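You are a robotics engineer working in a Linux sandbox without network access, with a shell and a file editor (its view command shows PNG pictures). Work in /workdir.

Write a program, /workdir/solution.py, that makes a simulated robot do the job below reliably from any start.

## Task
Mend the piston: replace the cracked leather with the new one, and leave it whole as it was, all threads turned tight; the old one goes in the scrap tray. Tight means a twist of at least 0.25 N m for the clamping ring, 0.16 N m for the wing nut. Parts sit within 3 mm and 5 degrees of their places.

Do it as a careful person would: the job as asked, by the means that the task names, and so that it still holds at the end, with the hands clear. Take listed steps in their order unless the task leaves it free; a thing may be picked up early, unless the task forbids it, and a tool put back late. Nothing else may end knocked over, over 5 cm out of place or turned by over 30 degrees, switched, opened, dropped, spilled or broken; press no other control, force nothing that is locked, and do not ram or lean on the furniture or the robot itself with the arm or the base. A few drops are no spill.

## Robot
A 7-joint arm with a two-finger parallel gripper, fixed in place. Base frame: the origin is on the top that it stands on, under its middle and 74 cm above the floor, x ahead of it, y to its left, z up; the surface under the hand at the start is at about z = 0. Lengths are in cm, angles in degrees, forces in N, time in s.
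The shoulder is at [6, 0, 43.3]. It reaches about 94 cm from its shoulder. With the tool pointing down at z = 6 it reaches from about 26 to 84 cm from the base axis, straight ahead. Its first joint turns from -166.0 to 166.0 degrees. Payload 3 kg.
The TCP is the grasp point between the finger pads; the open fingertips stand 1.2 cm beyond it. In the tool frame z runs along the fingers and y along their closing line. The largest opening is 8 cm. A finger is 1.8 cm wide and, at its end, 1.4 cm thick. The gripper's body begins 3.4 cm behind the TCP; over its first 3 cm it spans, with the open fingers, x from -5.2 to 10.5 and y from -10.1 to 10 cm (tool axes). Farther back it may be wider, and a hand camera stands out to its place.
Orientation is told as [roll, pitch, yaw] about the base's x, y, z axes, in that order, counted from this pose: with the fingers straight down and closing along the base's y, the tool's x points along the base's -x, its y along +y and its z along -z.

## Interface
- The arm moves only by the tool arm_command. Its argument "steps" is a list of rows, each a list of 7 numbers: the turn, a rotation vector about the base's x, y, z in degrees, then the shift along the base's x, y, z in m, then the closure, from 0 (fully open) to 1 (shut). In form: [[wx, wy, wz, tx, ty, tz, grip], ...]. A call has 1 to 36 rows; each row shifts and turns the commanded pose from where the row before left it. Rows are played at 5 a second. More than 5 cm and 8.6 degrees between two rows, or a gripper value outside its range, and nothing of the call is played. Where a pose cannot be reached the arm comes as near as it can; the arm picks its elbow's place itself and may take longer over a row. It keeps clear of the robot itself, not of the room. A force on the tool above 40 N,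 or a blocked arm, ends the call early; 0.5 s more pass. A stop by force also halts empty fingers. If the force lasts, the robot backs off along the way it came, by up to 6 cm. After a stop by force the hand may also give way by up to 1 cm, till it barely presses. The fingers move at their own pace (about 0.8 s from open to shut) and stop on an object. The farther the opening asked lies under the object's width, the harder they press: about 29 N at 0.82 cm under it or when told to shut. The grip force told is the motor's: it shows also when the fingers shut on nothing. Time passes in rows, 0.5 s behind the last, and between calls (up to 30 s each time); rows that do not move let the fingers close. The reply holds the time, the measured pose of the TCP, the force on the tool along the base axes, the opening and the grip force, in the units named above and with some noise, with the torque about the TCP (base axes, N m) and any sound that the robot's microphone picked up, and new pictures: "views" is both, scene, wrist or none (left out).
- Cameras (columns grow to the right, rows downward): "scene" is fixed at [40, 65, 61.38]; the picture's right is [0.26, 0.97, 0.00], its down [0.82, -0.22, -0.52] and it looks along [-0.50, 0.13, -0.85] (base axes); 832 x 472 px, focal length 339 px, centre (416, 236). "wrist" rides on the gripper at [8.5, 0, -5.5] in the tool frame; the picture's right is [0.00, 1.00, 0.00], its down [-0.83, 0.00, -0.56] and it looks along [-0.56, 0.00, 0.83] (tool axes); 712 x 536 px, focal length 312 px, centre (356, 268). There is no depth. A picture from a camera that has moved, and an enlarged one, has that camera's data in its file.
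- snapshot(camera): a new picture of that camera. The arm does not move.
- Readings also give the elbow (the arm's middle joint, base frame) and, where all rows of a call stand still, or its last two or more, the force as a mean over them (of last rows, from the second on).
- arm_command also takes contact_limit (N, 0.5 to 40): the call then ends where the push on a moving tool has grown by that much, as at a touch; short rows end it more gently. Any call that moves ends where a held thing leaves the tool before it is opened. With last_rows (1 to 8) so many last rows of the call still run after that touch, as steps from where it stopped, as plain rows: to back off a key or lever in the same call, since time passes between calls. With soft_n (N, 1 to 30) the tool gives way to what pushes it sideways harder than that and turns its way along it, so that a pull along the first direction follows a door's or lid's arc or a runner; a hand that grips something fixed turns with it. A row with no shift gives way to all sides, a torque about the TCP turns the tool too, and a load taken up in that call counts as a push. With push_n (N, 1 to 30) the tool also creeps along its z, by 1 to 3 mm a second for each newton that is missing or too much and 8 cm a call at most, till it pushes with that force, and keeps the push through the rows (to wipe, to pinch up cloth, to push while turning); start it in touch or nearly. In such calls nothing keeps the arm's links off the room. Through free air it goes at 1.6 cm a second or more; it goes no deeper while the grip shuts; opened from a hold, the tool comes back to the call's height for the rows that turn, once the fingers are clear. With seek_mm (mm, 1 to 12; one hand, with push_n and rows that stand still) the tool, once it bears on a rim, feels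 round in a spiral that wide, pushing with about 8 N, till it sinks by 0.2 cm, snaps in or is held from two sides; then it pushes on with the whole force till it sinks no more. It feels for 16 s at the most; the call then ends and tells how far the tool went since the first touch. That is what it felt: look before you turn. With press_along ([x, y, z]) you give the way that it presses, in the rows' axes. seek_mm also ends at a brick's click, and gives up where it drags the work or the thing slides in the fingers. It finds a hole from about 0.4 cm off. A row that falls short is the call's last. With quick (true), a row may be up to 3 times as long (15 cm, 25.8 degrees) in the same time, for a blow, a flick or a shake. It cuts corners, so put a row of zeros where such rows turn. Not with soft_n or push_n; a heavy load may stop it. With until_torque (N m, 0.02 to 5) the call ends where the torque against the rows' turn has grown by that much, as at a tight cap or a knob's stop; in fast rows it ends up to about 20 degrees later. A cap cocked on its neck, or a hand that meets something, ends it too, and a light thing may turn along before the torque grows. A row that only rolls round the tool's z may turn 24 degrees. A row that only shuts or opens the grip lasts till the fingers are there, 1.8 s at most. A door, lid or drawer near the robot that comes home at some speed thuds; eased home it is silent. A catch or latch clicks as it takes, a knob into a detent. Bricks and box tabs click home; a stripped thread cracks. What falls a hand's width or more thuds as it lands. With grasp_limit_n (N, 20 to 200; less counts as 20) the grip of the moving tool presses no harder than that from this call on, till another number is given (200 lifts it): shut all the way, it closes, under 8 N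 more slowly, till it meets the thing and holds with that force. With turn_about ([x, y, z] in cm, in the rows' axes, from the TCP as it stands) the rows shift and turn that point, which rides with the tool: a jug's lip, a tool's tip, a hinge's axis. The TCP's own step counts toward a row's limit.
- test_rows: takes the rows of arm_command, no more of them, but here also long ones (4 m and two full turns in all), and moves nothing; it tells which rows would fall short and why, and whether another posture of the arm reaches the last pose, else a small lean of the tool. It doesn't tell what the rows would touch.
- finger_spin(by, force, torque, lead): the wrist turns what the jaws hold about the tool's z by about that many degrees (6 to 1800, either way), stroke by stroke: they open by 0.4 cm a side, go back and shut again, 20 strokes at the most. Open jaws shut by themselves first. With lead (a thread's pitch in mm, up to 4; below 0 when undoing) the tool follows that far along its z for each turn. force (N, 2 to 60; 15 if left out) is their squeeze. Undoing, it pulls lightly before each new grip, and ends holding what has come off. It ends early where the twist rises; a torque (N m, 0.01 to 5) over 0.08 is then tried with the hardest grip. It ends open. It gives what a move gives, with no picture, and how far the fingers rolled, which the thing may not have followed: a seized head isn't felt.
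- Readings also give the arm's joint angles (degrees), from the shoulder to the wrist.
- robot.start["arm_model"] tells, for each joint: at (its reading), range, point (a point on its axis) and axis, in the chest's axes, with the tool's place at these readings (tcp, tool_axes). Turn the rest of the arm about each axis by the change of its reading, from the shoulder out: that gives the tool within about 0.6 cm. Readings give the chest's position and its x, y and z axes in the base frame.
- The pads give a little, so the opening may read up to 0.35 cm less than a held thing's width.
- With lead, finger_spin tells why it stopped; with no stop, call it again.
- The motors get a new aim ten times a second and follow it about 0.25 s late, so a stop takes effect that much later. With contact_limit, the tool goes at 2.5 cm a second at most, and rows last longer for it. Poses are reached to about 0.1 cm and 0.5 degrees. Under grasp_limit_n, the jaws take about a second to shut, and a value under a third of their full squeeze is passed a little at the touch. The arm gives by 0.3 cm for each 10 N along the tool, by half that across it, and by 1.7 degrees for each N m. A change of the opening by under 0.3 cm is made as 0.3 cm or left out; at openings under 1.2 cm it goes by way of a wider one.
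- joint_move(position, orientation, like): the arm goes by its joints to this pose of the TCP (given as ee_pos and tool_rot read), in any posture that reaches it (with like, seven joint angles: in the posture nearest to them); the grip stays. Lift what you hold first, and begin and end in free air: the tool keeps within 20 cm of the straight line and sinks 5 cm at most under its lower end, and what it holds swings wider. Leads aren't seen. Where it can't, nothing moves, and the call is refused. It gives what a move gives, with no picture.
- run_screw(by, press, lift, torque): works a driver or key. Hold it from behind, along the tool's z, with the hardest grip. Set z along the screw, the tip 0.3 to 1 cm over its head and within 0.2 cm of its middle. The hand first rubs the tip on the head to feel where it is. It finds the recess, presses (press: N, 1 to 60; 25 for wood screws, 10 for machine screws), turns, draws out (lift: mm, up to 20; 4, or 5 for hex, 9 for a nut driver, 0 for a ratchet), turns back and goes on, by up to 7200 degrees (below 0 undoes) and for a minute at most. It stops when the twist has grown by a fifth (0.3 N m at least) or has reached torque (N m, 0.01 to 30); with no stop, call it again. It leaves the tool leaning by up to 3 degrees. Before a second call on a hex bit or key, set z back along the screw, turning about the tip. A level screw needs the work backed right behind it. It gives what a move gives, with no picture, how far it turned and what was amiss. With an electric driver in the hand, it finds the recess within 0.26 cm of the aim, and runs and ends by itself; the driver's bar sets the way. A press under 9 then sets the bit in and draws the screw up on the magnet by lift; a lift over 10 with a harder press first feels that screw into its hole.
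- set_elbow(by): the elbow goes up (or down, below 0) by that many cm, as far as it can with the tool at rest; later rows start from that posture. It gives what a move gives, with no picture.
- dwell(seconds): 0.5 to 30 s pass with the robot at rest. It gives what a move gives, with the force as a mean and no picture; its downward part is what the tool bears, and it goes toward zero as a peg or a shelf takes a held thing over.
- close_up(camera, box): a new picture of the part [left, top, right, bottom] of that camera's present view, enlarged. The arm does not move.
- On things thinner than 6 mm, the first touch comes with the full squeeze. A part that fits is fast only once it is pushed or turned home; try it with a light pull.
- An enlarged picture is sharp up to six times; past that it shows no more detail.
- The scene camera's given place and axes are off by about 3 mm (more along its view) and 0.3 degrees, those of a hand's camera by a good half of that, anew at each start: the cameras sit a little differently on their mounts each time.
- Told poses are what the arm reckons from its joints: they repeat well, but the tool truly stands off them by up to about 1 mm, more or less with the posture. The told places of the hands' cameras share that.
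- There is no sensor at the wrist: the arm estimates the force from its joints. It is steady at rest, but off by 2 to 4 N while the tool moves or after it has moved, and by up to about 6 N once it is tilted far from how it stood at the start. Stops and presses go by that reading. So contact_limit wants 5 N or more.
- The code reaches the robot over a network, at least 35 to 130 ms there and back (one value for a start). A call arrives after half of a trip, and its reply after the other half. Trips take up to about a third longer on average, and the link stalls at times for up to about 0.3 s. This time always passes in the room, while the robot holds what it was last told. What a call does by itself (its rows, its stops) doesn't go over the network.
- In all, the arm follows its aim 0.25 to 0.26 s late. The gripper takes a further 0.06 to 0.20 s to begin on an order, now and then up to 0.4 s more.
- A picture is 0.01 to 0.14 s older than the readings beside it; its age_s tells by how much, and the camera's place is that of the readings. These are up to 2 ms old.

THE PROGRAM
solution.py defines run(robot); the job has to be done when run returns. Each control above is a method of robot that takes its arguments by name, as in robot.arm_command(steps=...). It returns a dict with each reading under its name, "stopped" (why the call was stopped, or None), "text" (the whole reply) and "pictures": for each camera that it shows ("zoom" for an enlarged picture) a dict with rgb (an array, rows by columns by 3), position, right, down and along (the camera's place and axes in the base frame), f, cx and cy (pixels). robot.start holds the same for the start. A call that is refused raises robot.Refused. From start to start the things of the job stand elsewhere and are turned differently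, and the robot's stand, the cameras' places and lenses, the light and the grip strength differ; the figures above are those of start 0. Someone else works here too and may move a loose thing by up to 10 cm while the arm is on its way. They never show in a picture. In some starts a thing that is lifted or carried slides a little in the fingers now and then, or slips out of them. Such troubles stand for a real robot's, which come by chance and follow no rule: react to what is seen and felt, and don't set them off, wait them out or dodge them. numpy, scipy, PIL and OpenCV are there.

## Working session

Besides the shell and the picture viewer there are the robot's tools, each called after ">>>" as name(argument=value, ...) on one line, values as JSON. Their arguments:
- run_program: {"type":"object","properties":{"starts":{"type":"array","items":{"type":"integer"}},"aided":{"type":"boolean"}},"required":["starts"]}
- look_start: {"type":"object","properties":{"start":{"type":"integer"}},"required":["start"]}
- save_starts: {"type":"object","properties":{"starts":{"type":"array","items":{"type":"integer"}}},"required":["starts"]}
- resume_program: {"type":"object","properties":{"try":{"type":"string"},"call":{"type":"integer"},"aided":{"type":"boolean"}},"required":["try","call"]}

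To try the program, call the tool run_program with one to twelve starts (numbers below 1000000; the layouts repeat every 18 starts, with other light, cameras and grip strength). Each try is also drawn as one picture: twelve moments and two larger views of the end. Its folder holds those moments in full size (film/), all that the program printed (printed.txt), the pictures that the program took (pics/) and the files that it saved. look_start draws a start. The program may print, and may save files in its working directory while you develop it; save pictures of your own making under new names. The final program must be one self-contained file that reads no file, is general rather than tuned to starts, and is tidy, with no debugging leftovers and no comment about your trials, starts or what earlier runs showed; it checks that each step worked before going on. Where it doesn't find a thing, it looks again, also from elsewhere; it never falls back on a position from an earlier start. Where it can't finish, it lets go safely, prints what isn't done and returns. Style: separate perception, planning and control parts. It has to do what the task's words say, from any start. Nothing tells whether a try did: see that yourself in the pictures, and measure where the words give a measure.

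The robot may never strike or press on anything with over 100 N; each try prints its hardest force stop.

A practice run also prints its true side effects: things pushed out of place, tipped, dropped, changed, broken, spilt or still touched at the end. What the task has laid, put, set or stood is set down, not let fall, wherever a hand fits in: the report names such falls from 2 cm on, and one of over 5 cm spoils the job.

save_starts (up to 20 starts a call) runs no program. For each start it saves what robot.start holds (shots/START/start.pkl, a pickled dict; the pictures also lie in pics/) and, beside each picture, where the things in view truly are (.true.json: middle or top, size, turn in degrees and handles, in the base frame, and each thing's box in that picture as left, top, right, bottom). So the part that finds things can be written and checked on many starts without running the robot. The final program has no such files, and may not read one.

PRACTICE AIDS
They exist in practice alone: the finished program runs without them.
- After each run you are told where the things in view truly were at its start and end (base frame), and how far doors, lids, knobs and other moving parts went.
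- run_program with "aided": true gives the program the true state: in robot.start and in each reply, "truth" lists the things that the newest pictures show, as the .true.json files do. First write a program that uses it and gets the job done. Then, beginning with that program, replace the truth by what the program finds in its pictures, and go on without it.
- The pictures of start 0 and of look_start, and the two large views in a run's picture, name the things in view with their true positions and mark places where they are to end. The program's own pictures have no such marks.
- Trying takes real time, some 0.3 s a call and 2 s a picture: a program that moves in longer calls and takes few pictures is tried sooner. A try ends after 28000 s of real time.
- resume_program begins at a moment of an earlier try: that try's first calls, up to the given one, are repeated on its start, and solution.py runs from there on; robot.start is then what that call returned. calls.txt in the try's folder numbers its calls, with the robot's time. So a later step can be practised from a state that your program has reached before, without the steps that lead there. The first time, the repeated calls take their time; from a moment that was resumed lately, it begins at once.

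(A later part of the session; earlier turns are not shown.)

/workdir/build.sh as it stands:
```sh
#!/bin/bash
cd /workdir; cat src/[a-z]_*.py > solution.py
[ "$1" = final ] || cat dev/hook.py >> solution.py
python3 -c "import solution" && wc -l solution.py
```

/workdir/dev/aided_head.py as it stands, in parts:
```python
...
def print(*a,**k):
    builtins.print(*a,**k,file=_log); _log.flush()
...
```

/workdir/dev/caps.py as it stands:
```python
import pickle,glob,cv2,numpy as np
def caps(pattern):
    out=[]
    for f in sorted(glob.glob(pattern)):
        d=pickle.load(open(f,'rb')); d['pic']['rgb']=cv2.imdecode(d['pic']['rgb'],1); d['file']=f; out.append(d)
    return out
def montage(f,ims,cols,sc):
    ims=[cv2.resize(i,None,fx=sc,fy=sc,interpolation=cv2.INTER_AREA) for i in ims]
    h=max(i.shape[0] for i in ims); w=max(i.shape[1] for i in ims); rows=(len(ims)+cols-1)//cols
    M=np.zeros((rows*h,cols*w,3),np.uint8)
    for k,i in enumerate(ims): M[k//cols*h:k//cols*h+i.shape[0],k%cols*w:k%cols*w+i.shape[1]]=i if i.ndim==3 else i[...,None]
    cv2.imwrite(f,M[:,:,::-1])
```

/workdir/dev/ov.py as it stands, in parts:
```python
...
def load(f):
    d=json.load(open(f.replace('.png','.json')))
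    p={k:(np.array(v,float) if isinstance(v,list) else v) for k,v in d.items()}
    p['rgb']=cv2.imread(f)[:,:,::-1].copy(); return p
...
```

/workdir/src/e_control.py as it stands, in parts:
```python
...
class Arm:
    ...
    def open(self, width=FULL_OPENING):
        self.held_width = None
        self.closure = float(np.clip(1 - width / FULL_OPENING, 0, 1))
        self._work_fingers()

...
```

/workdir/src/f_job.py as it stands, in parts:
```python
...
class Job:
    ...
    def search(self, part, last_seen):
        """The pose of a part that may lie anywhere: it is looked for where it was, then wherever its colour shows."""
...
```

```bash
cd /workdir; sed -n 330,610p src/f_job.py; cat dev/hook.py dev/stress.py
```

```text
        for stroke in range(math.ceil((z - part.seat + 3 * DOUBT) / thread.lead)):
            free_run = np.clip(360 * (z - part.seat) / thread.pitch - 40, 0, thread.arc)
            if free_run:
                self.screw(part, -free_run, 0.0 if stroke else 0.1, until_torque=0.7)
            if self.tighten(part, start - thread.arc):
                return
            if not stroke and self.arm.comes_up():
                self.carried = part
                raise Setback(f"the {part.name} has not taken its thread")
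            z -= thread.lead
            self.regrip(part, max(z, part.seat), start)
        raise Setback(f"the {part.name} does not come tight")

    def tighten(self, part, end):
        """Turns on in small steps, at most to this heading. Tells whether the part came tight.

        The reading drifts as the arm moves, so the twist is taken as what it falls by on letting go.
        """
        slack, felt = None, 0.0
        while self.arm.heading > end + 0.5:
            easy = slack is not None and self.arm.twist - slack < 0.12 and felt < 0.25
            self.screw(part, -min(5.0 if easy else 2.5, self.arm.heading - end))
            twist = self.arm.twist
            if slack is not None and twist - slack < 0.7 * part.thread.twist:
                slack = min(slack, twist)
                continue
            self.arm.open(self.arm.opening + 1.0)
            slack = self.arm.twist
            felt = twist - slack
            if felt > part.thread.twist:
                return True
            self.close_on(part)
        return False

    # Parts on the table

    def table_stance(self, part, pose):
        headings = self.planner.headings(pose.position, 7.5)
        if part.shape.winged:
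            headings = [yaw for yaw in pose.yaw + span(360, 180) if headings[0] - 10 <= yaw <= headings[-1] + 10]
        stances = [Stance(pose.position, heading, part.tilt) for heading in headings]
        costs = np.array([self.planner.clutter(stance.tool(part.point), part.table_width)
                          + 0.002 * abs(stance.heading - self.lean_heading) for stance in stances])
        return self.planner.choose(stances, part.point, part.table_width, (part.name,), costs)

    def park(self, part):
        for place in self.planner.parking_places(self.piston.position)[:60:4]:
            stance = self.table_stance(part, Pose.upright(place, self.piston.yaw))
            if stance:
                break
        else:
            raise Unfinished(f"there is no room to put down the {part.name}")
        self.travel(stance.raised(4.0), part.point)
        point, _ = self.held_point(part)
        if self.arm.lower(0.0, point, beyond=1.0) > 0.8:
            self.planner.note(f"something at {place.round()}", place, 4.0, 3.0)
            raise Setback(f"something is in the way of the {part.name}")
        self.note(part, Pose.upright(at_height(self.arm.tool.outward(point), 0), stance.heading))
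        self.release()
        self.arm.rise(4.0)

    def release(self, by=1.2):
        self.carried = None
        self.arm.open(min(self.arm.opening + by, FULL_OPENING))

    def pick_up(self, part):
        for _ in range(4):
            if part not in self.lying:
                self.recover(part)
            elif not self.table_stance(part, self.lying[part]):
                self.recover(part, self.lose(part))
            stance = self.table_stance(part, self.lying[part])
            self.arm.open(part.table_width)
            self.travel(stance.raised(4.0), part.point)
            picture = self.eye.close(stance.position + part.shape.middle, part.shape.radius + 2.0)
            pose, quality = locate(picture, part.shape, stance.position, 1.5)
            turned = wrapped(pose.yaw - stance.heading, 180) if part.shape.winged else 0.0
            if quality > SURE:
                self.note(part, pose)
                if abs(turned) < 15:
                    break
            else:
                self.find(part, self.views(self.lose(part)))
        else:
            raise Setback(f"the {part.name} is never where it was seen")
        self.arm.move_freely(Stance(pose.position + 3.0 * UP, stance.heading + turned, part.tilt), part.point)
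        self.reach_down(part, 0.0, part.point)
        self.close_on(part)
        self.carried = part
        self.lose(part)
        self.arm.rise(3.5)

    def reach_down(self, part, z, point):
        if self.arm.lower(z, point, step=0.25) > z + 0.3:
            self.planner.survey.mark_taken(self.planner.fingertips(self.arm.tool, self.arm.opening))
            raise Setback(f"the hand met something on its way to the {part.name}")

    def tray_stance(self, part):
        """A stance for laying the part in the tray; the hand is tilted less, to clear the tray's rim."""
        places = self.tray.outward(grid(span(2.4, 1.2), span(1.4, 1.4), [TRAY_FLOOR + 0.6]).reshape(-1, 3))
        stances = [Stance(place, heading, tilt) for place in places for tilt in (18.0, 24.0, 30.0)
                   for heading in self.planner.headings(place, 12)]
        costs = np.array([0.12 * apart(stance.position, self.tray.position) + 0.02 * (part.tilt - stance.tilt)
                          + 0.002 * abs(stance.heading - self.arm.heading) for stance in stances])
        stance = self.planner.choose(stances, part.point, part.width + 0.7, (), costs, enough=1.0)
        if not stance:
            raise Setback("the hand cannot get at the scrap tray")
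        return stance

    def lay_in_tray(self, part):
        headings = self.planner.headings(self.tray.position, 10)
        lookouts = [Stance(self.tray.position + 9 * direction(heading) + 16 * UP, heading, 30.0) for heading in headings]
        lookout = self.planner.choose(lookouts, part.point, part.width, (),
                                      0.01 * np.abs(headings - self.tray_stance(part).heading))
        if lookout:
            self.travel(lookout, part.point)
        self.find_tray(itertools.chain([self.eye.wide()], self.views(self.tray.position)))
        stance = self.tray_stance(part)
        self.travel(stance.raised(3.5), part.point)
        if self.arm.lower(stance.position[2] + 0.3, part.point, beyond=2.0) > stance.position[2] + 1.1:
            raise Setback("the hand met something over the scrap tray")
        self.release(0.6)
        self.arm.rise(5.0)

    def in_tray(self, part):
        self.find_tray(self.views(self.tray.position))
        spots = colour_spots([self.eye.close(self.tray.position, 10.0)], part.shape, self.tray.position, 9)
        return len(spots) and (np.abs(self.tray.inward(spots[0])[:2]) < TRAY_HALF - 2.3).all()

    # Parts that have gone astray

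    def masked(self, picture):
        """The picture without the piston and the parts whose places are known."""
        for part, pose in self.lying.items():
            picture = picture.without(pose.outward(part.shape.points))
        return picture.without(self.piston.position + STACK_HULL)

    def look_closely(self, part, place):
        """The pose of a part that lies near the place any way up, seen from two sides, and its quality."""
        stances = [Stance(at_height(place, 16.5) + ahead * direction(heading), heading, tilt)
                   for heading in self.planner.headings(place, 10) for tilt, ahead in ((0.0, -3), (25.0, 9))]
        pictures = []
        for side in (-60, 60):
            wanted = azimuth(self.piston.position - place) + side
            costs = np.array([0.03 * abs(wrapped(stance.heading - wanted)) + 0.1 * stance.tilt for stance in stances])
            stance = self.planner.choose(stances, TCP, FULL_OPENING, (), costs, enough=1.0)
            if not stance:
                return None, 0.0
            self.travel(stance)
            pictures.append(self.masked(self.eye.close(at_height(place, 1.5), 6.0)))
        return locate_astray(pictures, part.shape.all_round(part.marks), place, 90 if part.reversible else 180)

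    def search(self, part, last_seen):
        """The pose of a part that may lie anywhere: it is looked for where it was, then wherever its colour shows."""
        def places():
            if last_seen is not None:
                yield last_seen
            spots = colour_spots(list(map(self.masked, self.views())), part.shape, self.piston.position, 45)
            yield from spots[self.planner.survey.room(spots) > 1.5][:4]

        self.arm.open()
        sightings = [(None, 0.45)]
        for place in places():
            sightings.append(self.look_closely(part, place))
            if sightings[-1][1] > SURE:
                break
        pose, _ = max(sightings, key=lambda item: item[1])
        if not pose:
            raise Setback(f"the {part.name} is not to be seen")
        return pose

    def grip_as_it_lies(self, part, pose):
        holds = list(self.planner.holds(part.shape, pose))
        stance = holds and self.planner.choose([hold.stance for hold in holds], TCP, part.table_width, ("piston's foot",),
                                               np.array([hold.cost for hold in holds]), enough=1.0)
        if not stance:
            raise Setback(f"the hand cannot get at the {part.name}")
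        hold = next(hold for hold in holds if hold.stance is stance)
        self.arm.open(hold.width + 1.4)
        self.travel(stance.raised(4.0))
        self.reach_down(part, stance.position[2], TCP)
        self.close_on(part, hold)
        return hold

    def set_right(self, part, pose):
        """Moves a part to a free place and puts it down as nearly upright as the hand can turn it. Tells the place."""
        tilt = self.grip_as_it_lies(part, pose).release_tilt
        held = self.arm.tool.inward(pose.outward(part.shape.points))
        z = self.planner.touchdown(tilt, held) + 0.1
        self.arm.rise(4.0)
        stances = [Stance(at_height(place, z), heading, tilt)
                   for place in self.planner.parking_places(self.piston.position)[:60:6]
                   for heading in self.planner.headings(place, 15)]
        costs = np.array([self.planner.clutter(stance.tool(TCP), part.width) + 0.002 * index
                          + 0.002 * abs(stance.heading - self.arm.heading) for index, stance in enumerate(stances)])
        stance = stances and self.planner.choose(stances, TCP, part.clear_width, (), costs)
        if not stance:
            raise Setback(f"there is no room to put down the {part.name}")
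        self.travel(stance.raised(3.0))
        self.arm.lower(z, step=0.25)
        place = self.arm.tool.outward(held.mean(0))
        self.arm.open()
        self.arm.rise(5.0)
        return place

    def recover(self, part, place=None):
        """Finds a part that has gone astray and sees to it that it lies upright where it can be picked up."""
        for _ in range(5):
            pose = self.search(part, place)
            flat = Pose.upright(at_height(pose.position, 0), pose.yaw)
            if pose.lean < 4 and pose.position[2] < 0.3 and self.table_stance(part, flat):
                return self.note(part, flat)
            place = self.set_right(part, pose)
        raise Setback(f"the {part.name} does not come to lie upright")

    # The steps

    def take_off(self, part):
        z = self.height_on_rod(part)
        if z:
            self.lift_off(part, z)
            self.park(part)
        elif part not in self.lying:
            self.recover(part)

    def scrap(self, part):
        z = self.height_on_rod(part)
        if z:
            self.lift_off(part, z)
        elif not isinstance(self.trouble, Slipped) and self.in_tray(part):
            return
        else:
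            self.pick_up(part)
        self.lay_in_tray(part)
        if not self.in_tray(part):
            raise Setback(f"the {part.name} is not in the tray")

    def fit(self, part):
        z = None if part in self.lying else self.height_on_rod(part)
        if z and z < part.rest + DOUBT:
            if part.thread:
                self.take_hold(part, self.stroke_stance(part, z, True))
                self.screw_down(part, z - DOUBT / 2)
        else:
            if z:
                self.lift_off(part, z)
            else:
                self.pick_up(part)
            self.slide_on(part)
            self.carried = None
            if part.thread:
                self.screw_down(part, part.rest)
        self.arm.open(part.clear_width)
        self.rise_clear(17.5)
        z = self.height_on_rod(part)
        if not z or z > part.seat + DOUBT:
            raise Setback(f"the {part.name} is not on its seat")


def run(robot):
    job = Job(robot)
    steps = job.steps()
    for index, (_, step, arguments) in enumerate(steps):
        try:
            job.attempt(step, arguments)
        except (Unfinished, robot.Refused) as trouble:
            print(f"Stopped because {trouble}. Not done: " + "; ".join(name for name, _, _ in steps[index:]) + ".")
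            for way_out in (job.free_hand, job.put_down_here):
                with contextlib.suppress(Setback, Unfinished, robot.Refused):
                    way_out()
                    break
            return
    print("The piston has its new leather, and the cracked one is in the scrap tray.")


# ---- development hook
import pickle as _pk, time as _time, traceback as _tb
_log=open('log.txt','w'); _T={}; _S=dict(n=0,call=0,job=None,shot=None)
def _p(*a): print(*a,file=_log); _log.flush()
def _r(x,n=2): return np.round(np.array(x,float),n).tolist()
def _tr(name):
    t=_T.get(name)
    return '' if not t or 'centre' not in t else f"{t['centre']} yaw {t.get('yaw')} tilt {t.get('tilt')}"
class _Proxy:
    def __init__(s,r): s.r=r; s.start=r.start; s.Refused=r.Refused; s._truth(r.start)
    def _truth(s,rep):
        job=_S['job']
        for t in rep.get('truth',[]):
            o=_T.get(t['name']); c=lambda t:np.array(t.get('centre',t.get('top')),float)
            busy=job and job.arm.closure==1 and np.linalg.norm(c(t)-job.arm.tool.position)<25 and t['name']==_S.get('part')
            if o and not busy and np.linalg.norm(c(o)-c(t))>0.6: _p('  !!MOVED',t['name'],c(o),'->',c(t),'tilt',t.get('tilt'))
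            _T[t['name']]=t
    def __getattr__(s,name):
        def f(**kw):
            rep=getattr(s.r,name)(**kw); _S['call']+=1; s._truth(rep)
            if name=='joint_move': _p('  ELBOW',rep['text'][-300:].replace('\n',' | '))
            if 'ee_pos' in rep and name!='snapshot':
                import sys
                fr=sys._getframe(1); st=[]
                while fr and len(st)<4:
                    if fr.f_code.co_name not in ('_play','g','move','_work_fingers','attempt','run','_run'): st.append(fr.f_code.co_name)
                    fr=fr.f_back
                x=''; t=_T.get(_S.get('part'))
                if t and 'centre' in t and kw.get('steps') and kw['steps'][0][6]==1:
                    R=Rotation.from_euler('xyz',rep['tool_rot'],degrees=True).as_matrix()@FINGERS_DOWN
                    x=f"held {_r(R.T@(np.array(t['centre'])-rep['ee_pos']))} z{t['centre'][2]} y{t['yaw']} t{t['tilt']}"
                snd=[l for l in rep['text'].split('\n') if 'sound' in l or 'heard' in l]
                _p(_S['call'],'<'.join(st[:3]),'t',rep['t'],rep['ee_pos'],rep['tool_rot'],'F',rep['contact_force'],'Mz',rep['moment'][2],'w',rep['gripper_width'],'J',[round(a) for a in rep['joint angles']],x,'!!SHORT' if any(k.startswith('out of') for k in rep) else '',(rep['stopped'] or '')[8:70],*snd)
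            else: _S['shot']=rep['pictures'].get('zoom') or rep['pictures'].get('wrist')
            return rep
        return f
_pinit=Picture.__init__
def _init(s,shot,tool,opening,mount,wood=None):
    _pinit(s,shot,tool,opening,mount,wood); s._src=(shot,opening,wood); s._truth=dict(_T); s._call=_S['call']
Picture.__init__=_init
def _wrap(name):
    fn=globals()[name]
    def g(picture,*a):
        t0=_time.process_time(); out=fn(picture,*a); pose,q=out[:2]; more=[]
        if isinstance(picture,list): picture,*more=picture[::-1]
        nm='scrap tray' if name=='locate_tray' else next((p.name for p in (NUT,WEIGHT,RUBBER,RING,OLD_LEATHER,NEW_LEATHER) if hasattr(a[0],'faces') and p.shape.bodies==a[0].bodies and p.shape.faces[0][1]==a[0].faces[0][1]),'piston')
        t=picture._truth.get(nm); e=''
        if t and 'centre' in t and nm!='scrap tray':
            e=f"err {_r(pose.outward(UP*t['size'][2]/2)-t['centre'])} true tilt {t['tilt']} yaw {t['yaw']}"
        _p(f'  SEE {name} {nm} q {q:.2f} at {_r(pose.position)} yaw {pose.yaw:.0f} lean {pose.lean:.1f} {e} pic {picture._call} {_time.process_time()-t0:.1f}s')
        shot=dict(picture._src[0]); shot['rgb']=cv2.imencode('.png',shot['rgb'])[1]
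        job=_S['job']
        _pk.dump(dict(tag=name,name=nm,pic=shot,tool=(picture.tool.position,picture.tool.axes),opening=picture._src[1],wood=picture._src[2],mount=picture.mount,truth=picture._truth,
                      found=(pose.position,pose.axes,q),lying={p.name:(x.position,x.axes) for p,x in job.lying.items()},
                      more=[dict(pic=dict(m._src[0],rgb=cv2.imencode('.png',m._src[0]['rgb'])[1]),tool=(m.tool.position,m.tool.axes),opening=m._src[1]) for m in more],piston=None if job.piston is None else job.piston.position,args=[(x.position,x.axes) if isinstance(x,Pose) else x for x in a if not isinstance(x,Shape)]),
                 open(f"cap_{picture._call:03d}_{name}_{nm.split()[-1] if 'leather' not in nm else nm.split()[0]}.pkl",'wb'))
        return out
    globals()[name]=g
for _n in [n for n in list(globals()) if n.startswith('locate')]: _wrap(_n)
_jinit=Job.__init__
def _ji(s,robot): _jinit(s,robot); _S['job']=s
Job.__init__=_ji
_att=Job.attempt
def _attempt(s,step,arguments):
    def g(*a):
        _S['part']=a[0].name if a else None; _p('STEP',step.__name__,_S['part'])
        return step(*a)
    _att(s,g,arguments)
    if step.__name__=='look_over': _pk.dump(dict(bare=s.planner.survey._to_not_bare,corner=s.planner.survey.corner),open('survey.pkl','wb'))
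    if not arguments and s.piston: _p('  piston',_r(s.piston.position),round(s.piston.yaw,1),'mount',_r(s.eye.mount),'lean',s.lean_heading)
Job.attempt=_attempt
_sinit=Setback.__init__
def _si(s,*a):
    _sinit(s,*a); _p('  !!SETBACK',*a,_tr(_S.get('part'))); print('setback',_S['call'],*a)
Setback.__init__=_si
_run=run
def run(robot):
    try: _run(_Proxy(robot))
    except Exception: _p(_tb.format_exc()); print(_tb.format_exc()[-900:])

# ---- stress experiment: one part at a time is dropped beside the piston and has to be recovered
_ORDER=[0,1,2,3,4,5]
def _run(robot):
    job=Job(robot); job.attempt(job.look_over,())
    rng=np.random.default_rng(int(abs(job.eye.mount[3])*1e6))
    def drop(part):
        place=job.planner.parking_places(job.piston.position)[0]
        way=at_height(place-job.piston.position,0); way/=np.linalg.norm(way); way=turn(rng.uniform(-30,30)*UP)@way
        st=job.arm.stance(part.point); d=rng.uniform(2.0,7.5)
        job.arm.move_freely(replace(st,position=job.on_axis(rng.uniform(15,17))+d*way),part.point)
        job.release(); robot.dwell(seconds=3); job.arm.open(); job.view(job.piston.position)
        t=_T[part.name]; _p('DROP',part.name,round(d,1),t); _S['line']=f"{part.name[-14:]} {_r(np.array(t['centre'])-job.piston.position,1)} t{t['tilt']}"
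    def rec(part):
        c0=_S['call']
        try: job.attempt(job.recover,(part,)); t=_T[part.name]; res=f"t{t['tilt']} err {apart(t['centre'],job.lying[part].position):.1f}"
        except Unfinished as e:
            res='FAILED '+str(e)
            with contextlib.suppress(Setback): job.free_hand()
        print(_S['line'],'->',res,_S['call']-c0,'calls'); _p('RESULT',_S['line'],res)
    for part in (NUT,WEIGHT,RUBBER,RING,OLD_LEATHER,NEW_LEATHER):
        _S['part']=part.name
        try:
            if part is NEW_LEATHER:
                job.pick_up(part); job.travel(job.stroke_stance(part,OVER_ROD+0.4,True),part.point)
            else:
                z=job.height_on_rod(part)
                if not z: print('not seen',part.name); break
                job.lift_off(part,z)
            drop(part)
        except Setback:
            job.free_hand(); _S['line']=part.name+' slipped'
            if job.height_on_rod(part): break
        rec(part)
def _si(s,*a):
    _sinit(s,*a); _p('  !!SETBACK',*a,_tr(_S.get('part')))
Setback.__init__=_si
```

```bash
cd /workdir; ./build.sh final; cat dev/joints.py; python3 dev/joints.py 'runs/029*'; ls runs | tail -20; cat dev/lib.py
```

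```text
1638 solution.py
import sys,re,glob,numpy as np
for f in [f for g in sys.argv[1:] for f in sorted(glob.glob(g+'/log.txt'))]:
    R=[]
    for l in open(f):
        m=re.match(r'(\d+) (\S+) t \S+ (\[.*?\]) (\[.*?\]).* J (\[.*?\])',l)
        if m: R.append([int(m[1])]+eval(m[3])+eval(m[4])+eval(m[5]))
    R=np.array(R); J=R[:,7:]
    i=np.abs(J[:,4]).argmax()
    print(f.split('/')[1],'q3',J[:,2].min(),J[:,2].max(),'q4',J[:,3].min(),J[:,3].max(),'q5',J[:,4].min(),J[:,4].max(),'q6',J[:,5].min(),'q7',J[:,6].min(),J[:,6].max(),'| worst q5',R[i].round().astype(int).tolist())
029_start44 q3 -35.0 53.0 q4 59.0 155.0 q5 -75.0 19.0 q6 -5.0 q7 -162.0 25.0 | worst q5 [256, 76, 14, 18, 0, 30, -179, -14, 47, 23, 100, -75, 16, -113]
029_start52 q3 -27.0 42.0 q4 51.0 156.0 q5 -71.0 59.0 q6 -7.0 q7 -150.0 61.0 | worst q5 [262, 74, 15, 5, 0, 40, 128, 16, 61, 2, 86, -71, 41, -53]
029_start53 q3 -42.0 54.0 q4 70.0 165.0 q5 -50.0 79.0 q6 -14.0 q7 -153.0 44.0 | worst q5 [291, 48, -6, 7, 0, 40, -110, -23, 34, 6, 136, 79, 37, 16]
029_start54 q3 -14.0 88.0 q4 45.0 166.0 q5 -73.0 18.0 q6 -16.0 q7 -129.0 55.0 | worst q5 [251, 34, 70, 18, 0, 30, -144, 47, 52, 26, 89, -73, 33, -96]
029_start55 q3 -29.0 46.0 q4 64.0 154.0 q5 -53.0 61.0 q6 -2.0 q7 -154.0 58.0 | worst q5 [262, 71, 5, 5, 0, 40, -97, -4, 57, 1, 93, 61, 46, 44]
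029_start56 q3 -34.0 104.0 q4 40.0 174.0 q5 -72.0 26.0 q6 -23.0 q7 -145.0 68.0 | worst q5 [498, 42, 23, 13, 0, 0, 180, -34, 40, 55, 143, -72, 33, -98]
029_start57 q3 -29.0 97.0 q4 50.0 168.0 q5 -65.0 25.0 q6 -17.0 q7 -151.0 54.0 | worst q5 [245, 77, 22, 18, 0, 30, -162, -11, 53, 28, 94, -65, 15, -136]
029_start58 q3 -34.0 42.0 q4 61.0 155.0 q5 -56.0 21.0 q6 -6.0 q7 -159.0 15.0 | worst q5 [253, 72, 15, 18, 0, 30, 138, 13, 39, 2, 105, -56, 31, -76]
029_start59 q3 -4.0 55.0 q4 39.0 158.0 q5 -72.0 24.0 q6 -7.0 q7 -128.0 52.0 | worst q5 [254, 78, 26, 18, 0, 30, 146, 0, 58, 32, 78, -72, 52, -81]
029_start60 q3 -22.0 50.0 q4 55.0 173.0 q5 -44.0 43.0 q6 -22.0 q7 -140.0 48.0 | worst q5 [39, 37, 23, 13, 0, 0, 180, 3, 20, 23, 153, -44, 11, -111]
029_start61 q3 -9.0 53.0 q4 45.0 159.0 q5 -48.0 67.0 q6 -4.0 q7 -147.0 91.0 | worst q5 [289, 38, -4, 3, 0, 40, -93, -35, 40, 15, 143, 67, 30, 3]
029_start62 q3 -20.0 44.0 q4 59.0 152.0 q5 -70.0 15.0 q6 -3.0 q7 -158.0 24.0 | worst q5 [244, 76, 14, 18, 0, 30, -179, -9, 45, 18, 101, -70, 13, -114]
029_start59
029_start60
029_start61
029_start62
030_start0
030_start1
030_start10
030_start11
030_start2
030_start3
030_start4
030_start5
030_start6
030_start7
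030_start8
030_start9
031_start0
031_start1
031_start2
031_start3
import sys,glob; sys.path.insert(0,'/workdir/dev')
from caps import *
for _f in sorted(glob.glob('/workdir/src/[a-z]_*.py')): exec(compile(open(_f).read(),_f,'exec'))
np.set_printoptions(precision=3,suppress=True,linewidth=200)
def mk(d,mount=np.zeros(6),wood=None):
    r=d['reading']; tool=Pose(np.array(r['ee_pos'],float),Rotation.from_euler('xyz',r['tool_rot'],degrees=True).as_matrix()@FINGERS_DOWN)
    p=Picture(d['pic'],tool,r['gripper_width'],mount,wood); p.rgb=d['pic']['rgb']; return p
def draw(p,shape,pose,im=None):
    im=p.rgb.copy() if im is None else im
    pts,n=outline(p,shape,pose); px=p.project(pose.outward(pts)); sh=p.shows(px)
    for (u,v),s in zip(px,sh): cv2.circle(im,(int(round(u*8)),int(round(v*8))),12,(0,255,0) if s else (255,0,255),-1,cv2.LINE_AA,3)
    return im
import pickle
PARTS={p.name:p for p in (NUT,WEIGHT,RUBBER,RING,OLD_LEATHER,NEW_LEATHER)}
def hk(f):
    d=pickle.load(open(f,'rb')); d['pic']['rgb']=cv2.imdecode(d['pic']['rgb'],1)
    p=Picture(d['pic'],Pose(*d['tool']),d['opening'],d['mount'],d['wood']); p.rgb=d['pic']['rgb']; d['p']=p; d['f']=f
    d['pose']=Pose(*d['found'][:2]); d['q']=d['found'][2]
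    d['shape']=PARTS[d['name']].shape if d['name'] in PARTS else STACK
    return d
def sheet(ims,out,cols=3,w=520):
    ims=[cv2.resize(i,(w,int(w*536/712)),interpolation=cv2.INTER_AREA) for i in ims]
    while len(ims)%cols: ims.append(np.zeros_like(ims[0]))
    cv2.imwrite(out,np.vstack([np.hstack(ims[i:i+cols]) for i in range(0,len(ims),cols)])[:,:,::-1])
def lab(im,t):
    cv2.putText(im,t,(6,24),cv2.FONT_HERSHEY_SIMPLEX,0.75,(255,255,0),2); return im
```

```bash
cd /workdir; awk '/^4[3-9][0-9] /||/STEP|SEE|DROP|RESULT|ELBOW/' runs/031_start0/log.txt | awk '/^43[5-9] /{f=1} f{print} /^49[0-9] /{exit}' | sed -E 's/ F \[.*\] Mz \S+ w/ w/; s/ held.*//' | cut -c1-170 | head -70
```

```text
435 move_freely<travel<set_right t 788.7 [41.39, 29.41, 8.01] [-1.2, 85.1, 19.6] w 5.59 J [51, 86, -32, 55, 38, 135, -4]
436 lower<set_right<recover t 791.7 [41.36, 29.4, 5.48] [3.5, 84.8, 24.2] w 5.59 J [48, 90, -30, 49, 38, 134, -2]
437 lower<set_right<recover t 793.9 [41.36, 29.38, 4.99] [3.4, 84.8, 24.1] w 5.59 J [48, 90, -30, 48, 38, 134, -2]
438 open<set_right<recover t 795.0 [41.37, 29.38, 4.99] [3.4, 84.8, 24.1] w 8.01 J [48, 91, -30, 48, 38, 134, -2]   
439 rise<set_right<recover t 797.8 [41.36, 29.41, 9.97] [3.4, 84.7, 24.1] w 8.01 J [53, 82, -34, 59, 37, 135, -6]   
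440 open<search<recover t 798.6 [41.34, 29.39, 9.94] [3.4, 84.8, 24.1] w 8.01 J [53, 82, -34, 59, 37, 135, -6]   
441 move_freely<travel<look_closely t 800.0 [41.29, 29.41, 16.44] [3.6, 84.7, 24.3] w 8.01 J [57, 74, -37, 68, 35, 137, -10]   
442 move_freely<travel<look_closely t 803.6 [40.5, 26.15, 16.48] [-0.3, 0.0, 81.1] w 8.01 J [86, 21, -42, 147, 41, 22, -73]   
443 move_freely<travel<look_closely t 804.6 [40.43, 26.2, 16.46] [-0.2, 0.1, 81.0] w 8.01 J [87, 21, -42, 147, 41, 22, -73]   
445 move_freely<travel<look_closely t 808.5 [43.77, 30.29, 16.47] [0.3, 0.1, -159.2] w 8.01 J [61, 21, -20, 139, 18, 22, -175]   
446 move_freely<travel<look_closely t 809.5 [43.77, 30.29, 16.49] [0.3, 0.1, -159.5] w 8.01 J [61, 21, -20, 139, 19, 22, -175]   
  SEE locate_astray cracked leather q 0.75 at [43.01, 29.71, -0.06] yaw 0 lean 0.0 err [-0.19, 0.01, -0.11] true tilt 0 yaw -73.0 pic 447 5.2s
RESULT racked leather [16.8, -20.0, 0.9] t180 t0 err 0.2
448 open<pick_up<<module> t 815.8 [43.77, 30.18, 16.48] [0.0, -0.3, -159.5] w 7.49 J [61, 21, -19, 139, 19, 22, -176]   
449 move_freely<travel<pick_up t 819.2 [27.8, 59.64, 16.75] [-0.1, 39.8, 125.7] w 7.49 J [114, 67, -51, 80, 17, 76, -59]   
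450 move_freely<travel<pick_up t 820.8 [27.86, 59.73, 5.82] [0.1, 39.9, 125.8] w 7.49 J [108, 78, -45, 71, 19, 72, -55]   
  SEE locate new leather q 0.80 at [28.14, 59.67, 0.0] yaw 0 lean 0.0 err [-0.16, -0.13, -0.05] true tilt 0 yaw -61.0 pic 451 0.0s
452 move_freely<pick_up<<module> t 821.9 [27.96, 59.92, 4.81] [0.1, 39.9, 125.8] w 7.49 J [107, 80, -45, 69, 19, 72, -54]   
453 lower<reach_down<pick_up t 824.9 [27.97, 59.94, 2.24] [0.1, 39.9, 125.8] w 7.49 J [106, 83, -45, 66, 21, 72, -54]   
454 lower<reach_down<pick_up t 827.0 [27.96, 59.92, 1.79] [0.1, 39.9, 125.8] w 7.49 J [106, 84, -44, 65, 21, 72, -53]   
455 grip<close_on<pick_up t 828.7 [27.96, 59.93, 1.79] [0.1, 39.8, 125.8] w 5.67 J [106, 84, -44, 65, 21, 72, -53]
456 rise<pick_up<<module> t 831.1 [27.96, 59.9, 5.23] [0.1, 39.9, 125.9] w 5.67 J [108, 79, -45, 70, 19, 72, -55]
457 move_freely<travel<<module> t 832.9 [27.94, 59.92, 19.75] [0.1, 39.9, 125.9] w 5.67 J [114, 65, -52, 80, 16, 79, -60]
458 move_freely<travel<<module> t 835.7 [20.45, 46.19, 19.84] [-0.1, 39.9, 53.5] w 5.67 J [119, 52, -58, 106, 43, 93, -14]
459 move_freely<travel<<module> t 836.9 [20.51, 46.18, 16.36] [-0.1, 39.9, 53.5] w 5.67 J [117, 56, -56, 105, 46, 91, -16]
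460 move_freely<drop<<module> t 838.3 [23.52, 40.22, 17.31] [-0.1, 40.2, 53.5] w 5.67 J [119, 52, -59, 115, 43, 88, -22]
461 open<release<drop t 839.2 [23.52, 40.22, 17.29] [-0.2, 40.3, 53.5] w 6.89 J [119, 52, -59, 115, 43, 88, -22]    heard: thud
462 drop<<module><_run_code t 842.8 [23.52, 40.22, 17.29] [-0.2, 40.3, 53.5] w 6.89 J [119, 52, -59, 115, 43, 88, -22]   
463 open<drop<<module> t 843.8 [23.52, 40.22, 17.28] [-0.2, 40.3, 53.5] w 7.98 J [119, 52, -59, 115, 43, 88, -22]   
464 move_freely<travel<view t 846.0 [23.59, 40.17, 37.98] [0.0, 39.8, 53.5] w 7.98 J [133, 35, -80, 111, 28, 106, -15]   
465 move_freely<travel<view t 847.6 [20.4, 45.96, 37.97] [-0.1, 20.1, 72.6] w 7.98 J [151, 28, -86, 118, 24, 82, -20]   
466 move_freely<travel<view t 848.5 [20.33, 45.96, 37.97] [0.0, 20.1, 72.5] w 7.98 J [151, 28, -86, 118, 24, 82, -20]   
DROP new leather 6.6 {'name': 'new leather', 'centre': [23.7, 38.3, 0.9], 'size': [5.8, 5.7, 1.7], 'yaw': -141.0, 'tilt': 0, 'foot_top_z': [0.0, 1.7]}
468 move_freely<travel<_attempt t 849.6 [20.27, 45.88, 37.94] [0.0, 20.1, 72.5] w 7.98 J [152, 28, -86, 118, 24, 82, -20]   
  ELBOW rot: [-0.1, 20.3, 72.4] | contact_force: [-0.7, 1.4, -0.7] | moment: [0.02, -0.09, 0.01] | gripper_width: 7.98 | grasp_force: 0.0 | joint angles: [72.8, 3.5, 0.0,
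469 unwind<_attempt<rec t 852.9 [20.23, 45.84, 37.93] [-0.1, 20.3, 72.4] w 7.98 J [73, 4, 0, 119, 0, 77, 0]   
STEP recover new leather
470 open<search<recover t 853.7 [20.23, 45.84, 37.91] [-0.1, 20.3, 72.4] w 7.98 J [73, 4, 0, 119, 0, 77, 0]   
471 move_freely<travel<view t 854.7 [20.93, 47.84, 37.95] [0.0, 19.9, 72.4] w 7.98 J [73, 7, 0, 115, 0, 78, 0]   
472 move_freely<travel<view t 855.7 [20.94, 47.87, 38.06] [0.0, 19.8, 72.9] w 7.98 J [72, 7, 0, 115, 0, 78, 0]   
474 move_freely<travel<view t 857.9 [5.56, 58.95, 38.04] [0.1, 20.0, 90.6] w 7.98 J [82, 22, 10, 93, -3, 85, 2]   
475 move_freely<travel<view t 858.9 [5.56, 58.94, 38.03] [0.2, 19.9, 90.5] w 7.98 J [82, 22, 10, 93, -3, 85, 2]   
477 move_freely<travel<view t 861.2 [25.58, 62.97, 37.98] [0.0, 19.9, 72.7] w 7.98 J [70, 37, 4, 70, -2, 93, 1]   
478 move_freely<travel<view t 862.2 [25.58, 62.97, 37.96] [-0.1, 19.9, 72.7] w 7.98 J [70, 37, 4, 70, -2, 93, 1]   
480 move_freely<travel<view t 864.9 [40.05, 41.86, 38.0] [0.4, 19.9, 51.0] w 7.98 J [54, 13, -4, 106, 1, 80, -1]   
481 move_freely<travel<view t 865.8 [40.06, 41.87, 38.0] [-0.4, 20.2, 50.7] w 7.98 J [55, 13, -4, 106, 0, 81, 0]   
483 move_freely<travel<look_closely t 868.2 [22.12, 35.43, 37.98] [0.0, 0.0, 56.0] w 7.98 J [64, -24, 2, 152, 1, 52, 9]   
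484 move_freely<travel<look_closely t 870.6 [22.13, 35.46, 16.42] [0.1, 0.2, 56.0] w 7.98 J [62, 10, 3, 157, -2, 13, 11]   
486 move_freely<travel<look_closely t 874.7 [26.76, 37.62, 16.42] [0.1, -0.1, 175.9] w 7.98 J [34, 16, 23, 149, -21, 17, -100]   
487 move_freely<travel<look_closely t 875.7 [26.78, 37.74, 16.56] [0.1, -0.1, 175.7] w 7.98 J [34, 16, 23, 149, -20, 17, -100]   
  SEE locate_astray new leather q 0.78 at [23.56, 38.21, -0.01] yaw 0 lean 0.0 err [-0.14, -0.09, -0.06] true tilt 0 yaw -141.0 pic 488 5.1s
RESULT new leather [3.4, -7.6, 0.9] t0 t0 err 0.2
```

```bash
cd /workdir; python3 - <<'E'
import pickle,glob
for f in sorted(glob.glob('runs/031_start0/cap_4[3-9]*'))+sorted(glob.glob('runs/031_start0/cap_0[0-2]*'))[:2]:
    d=pickle.load(open(f,'rb')); print(f,[ (k,v.get('centre',v.get('top')),v.get('size'),v.get('yaw')) for k,v in d['truth'].items() if 'leaf' in k or 'instr' in k or 'card' in k])
print([(k,v.get('centre',v.get('top')),v.get('size'),v.get('yaw')) for k,v in d['truth'].items()])
E
ls runs/031_start0 | grep -v cap_; sed -n '449,470p' runs/031_start0/calls.txt | cut -c1-160
```

```text
runs/031_start0/cap_447_locate_astray_cracked.pkl [('leaflet', [-11.2, 55.1, 13.3], [42.0, 19.3, 26.5], 36.0)]
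runs/031_start0/cap_451_locate_new.pkl [('leaflet', [-11.2, 55.1, 13.3], [42.0, 19.3, 26.5], 36.0)]
runs/031_start0/cap_488_locate_astray_new.pkl [('leaflet', [-11.5, 55.2, 13.3], [42.0, 19.3, 26.5], 37.0)]
runs/031_start0/cap_000_locate_piston.pkl [('leaflet', [-11.2, 55.1, 13.3], [42.0, 19.3, 26.5], 36.0)]
runs/031_start0/cap_004_locate_new.pkl [('leaflet', [-11.2, 55.1, 13.3], [42.0, 19.3, 26.5], 36.0)]
[('new leather', [28.3, 59.8, 0.9], [5.8, 5.7, 1.7], -61.0), ('valve rubber', [20.5, 46.0, 9.4], [5.6, 5.3, 0.5], 45.0), ('valve weight', [20.5, 46.0, 10.4], [4.2, 4.0, 1.5], 45.0), ('clamping ring', [20.5, 46.0, 7.8], [5.0, 5.0, 2.8], 45.0), ('wing nut', [20.5, 46.0, 13.0], [5.0, 2.0, 2.4], 45.0), ('cracked leather', [20.5, 46.0, 6.9], [5.8, 5.7, 1.7], 45.0), ('pist scrap', [41.9, 75.2, 0.4], [12.4, 10.4], 83.0), ('leaflet', [-11.2, 55.1, 13.3], [42.0, 19.3, 26.5], 36.0)]
calls.txt
film
film.png
log.txt
pics
printed.txt
solution.py
survey.pkl
449 819.2 s arm_command
450 820.8 s arm_command
451 820.8 s close_up
452 821.9 s arm_command
453 824.9 s arm_command
454 827.0 s arm_command
455 828.7 s arm_command
456 831.1 s arm_command
457 832.9 s arm_command
458 835.7 s arm_command
459 836.9 s arm_command
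460 838.3 s arm_command
461 839.2 s arm_command
462 842.8 s dwell
463 843.8 s arm_command
464 846.0 s arm_command
465 847.6 s arm_command
466 848.5 s arm_command
467 848.6 s snapshot
468 849.6 s arm_command
469 852.9 s joint_move
470 853.7 s arm_command
```

View /workdir/start0/pics/000_scene.png

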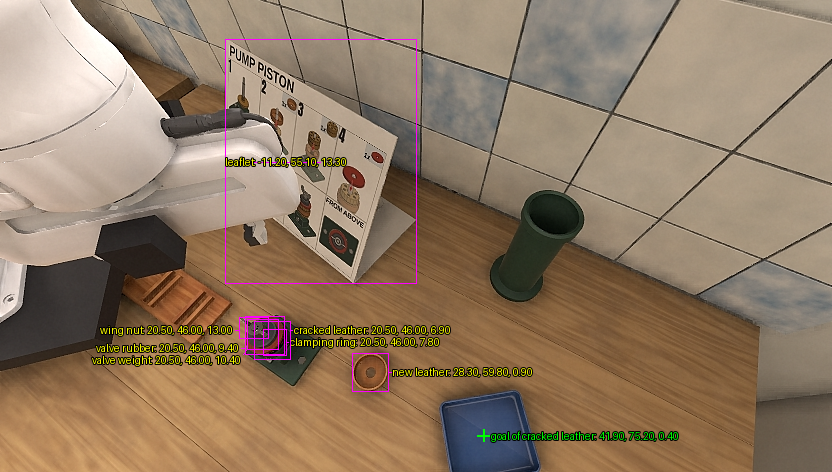

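```bash
cd /workdir; python3 - <<'E'
import re,glob
for f in sorted(glob.glob('runs/029*/log.txt'))+sorted(glob.glob('runs/031*/log.txt')):
    j=None;o=[]
    for l in open(f):
        m=re.search(r' J (\[.*?\])',l)
        if m: j=eval(m[1])
        if l.startswith('STEP') and j: o.append(j[2])
        if 'ELBOW' in l: o.append('U')
    print(f.split('/')[1],o)
E
cat dev/ed.py; awk 'length>120{print FILENAME": "FNR": "length}' src/*.py
```

```text
029_start44 [-15, -1, 0, 0, 23, 16, 15, 16, 20, 13, 13, 36]
029_start52 [-16, -1, 0, 1, 9, 3, 5, 14, 5, 4, 30]
029_start53 [-21, -1, 0, 2, -8, 6, 10, -3, 21, 13, 16, 38]
029_start54 [7, 2, 10, -11, 14, 21, 20, 30, 31, 32, 52]
029_start55 [-14, -2, 0, 6, -10, -1, 8, 17, 4, 5, 33]
029_start56 [-19, 0, 0, 5, 26, 8, 4, 10, 16, 34, 36, 61]
029_start57 [-7, 3, 0, -5, 10, 12, 13, 22, 25, 27, 47]
029_start58 [-11, 1, -1, 2, -12, -2, 5, 11, 0, 0, 30]
029_start59 [8, 6, -2, 24, 52, 20, 32, 29, 44, 44, 44, 44, 44, 44]
029_start60 [-9, 5, 0, 5, -4, -13, -2, 3, -4, -2, 30]
029_start61 [-4, 0, 14, 6, 17, 21, 16, 22, 18, 18, 36]
029_start62 [-6, 1, 8, 8, 11, 10, 10, 17, 10, 10, 31]
031_start0 ['U', 1, -6, 6, 8, 10, 'U', 0]
031_start1 [49, 'U', 0, -4, -22, -36, -61]
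031_start2 ['U', 2, 29, 16, 2, -24, 42]
031_start3 ['U', 16, 39, 46, 'U', 165, 'U', 19, 33, 'U', 22, 27, 35, 39, 47, 'U', 5, 21, 48, 'U', 12, 15]
def sub(f,a,b):
    f='/workdir/'+{'a':'src/a_head.py','b':'src/b_perception.py','c':'src/c_parts.py','d':'src/d_planning.py','e':'src/e_control.py','f':'src/f_job.py','h':'dev/hook.py'}[f]
    s=open(f).read(); assert s.count(a)==1,(f,a,s.count(a)); open(f,'w').write(s.replace(a,b))
def between(f,a,b,new):
    f='/workdir/'+{'a':'src/a_head.py','b':'src/b_perception.py','c':'src/c_parts.py','d':'src/d_planning.py','e':'src/e_control.py','f':'src/f_job.py','h':'dev/hook.py'}[f]
    s=open(f).read(); assert s.count(a)==1,(f,a); i=s.index(a); j=s.index(b,i+1) if b else len(s); open(f,'w').write(s[:i]+new+s[j:])
src/b_perception.py: 152: 122
src/b_perception.py: 246: 122
src/c_parts.py: 121: 121
src/d_planning.py: 198: 121
src/f_job.py: 441: 121
src/f_job.py: 503: 122
```

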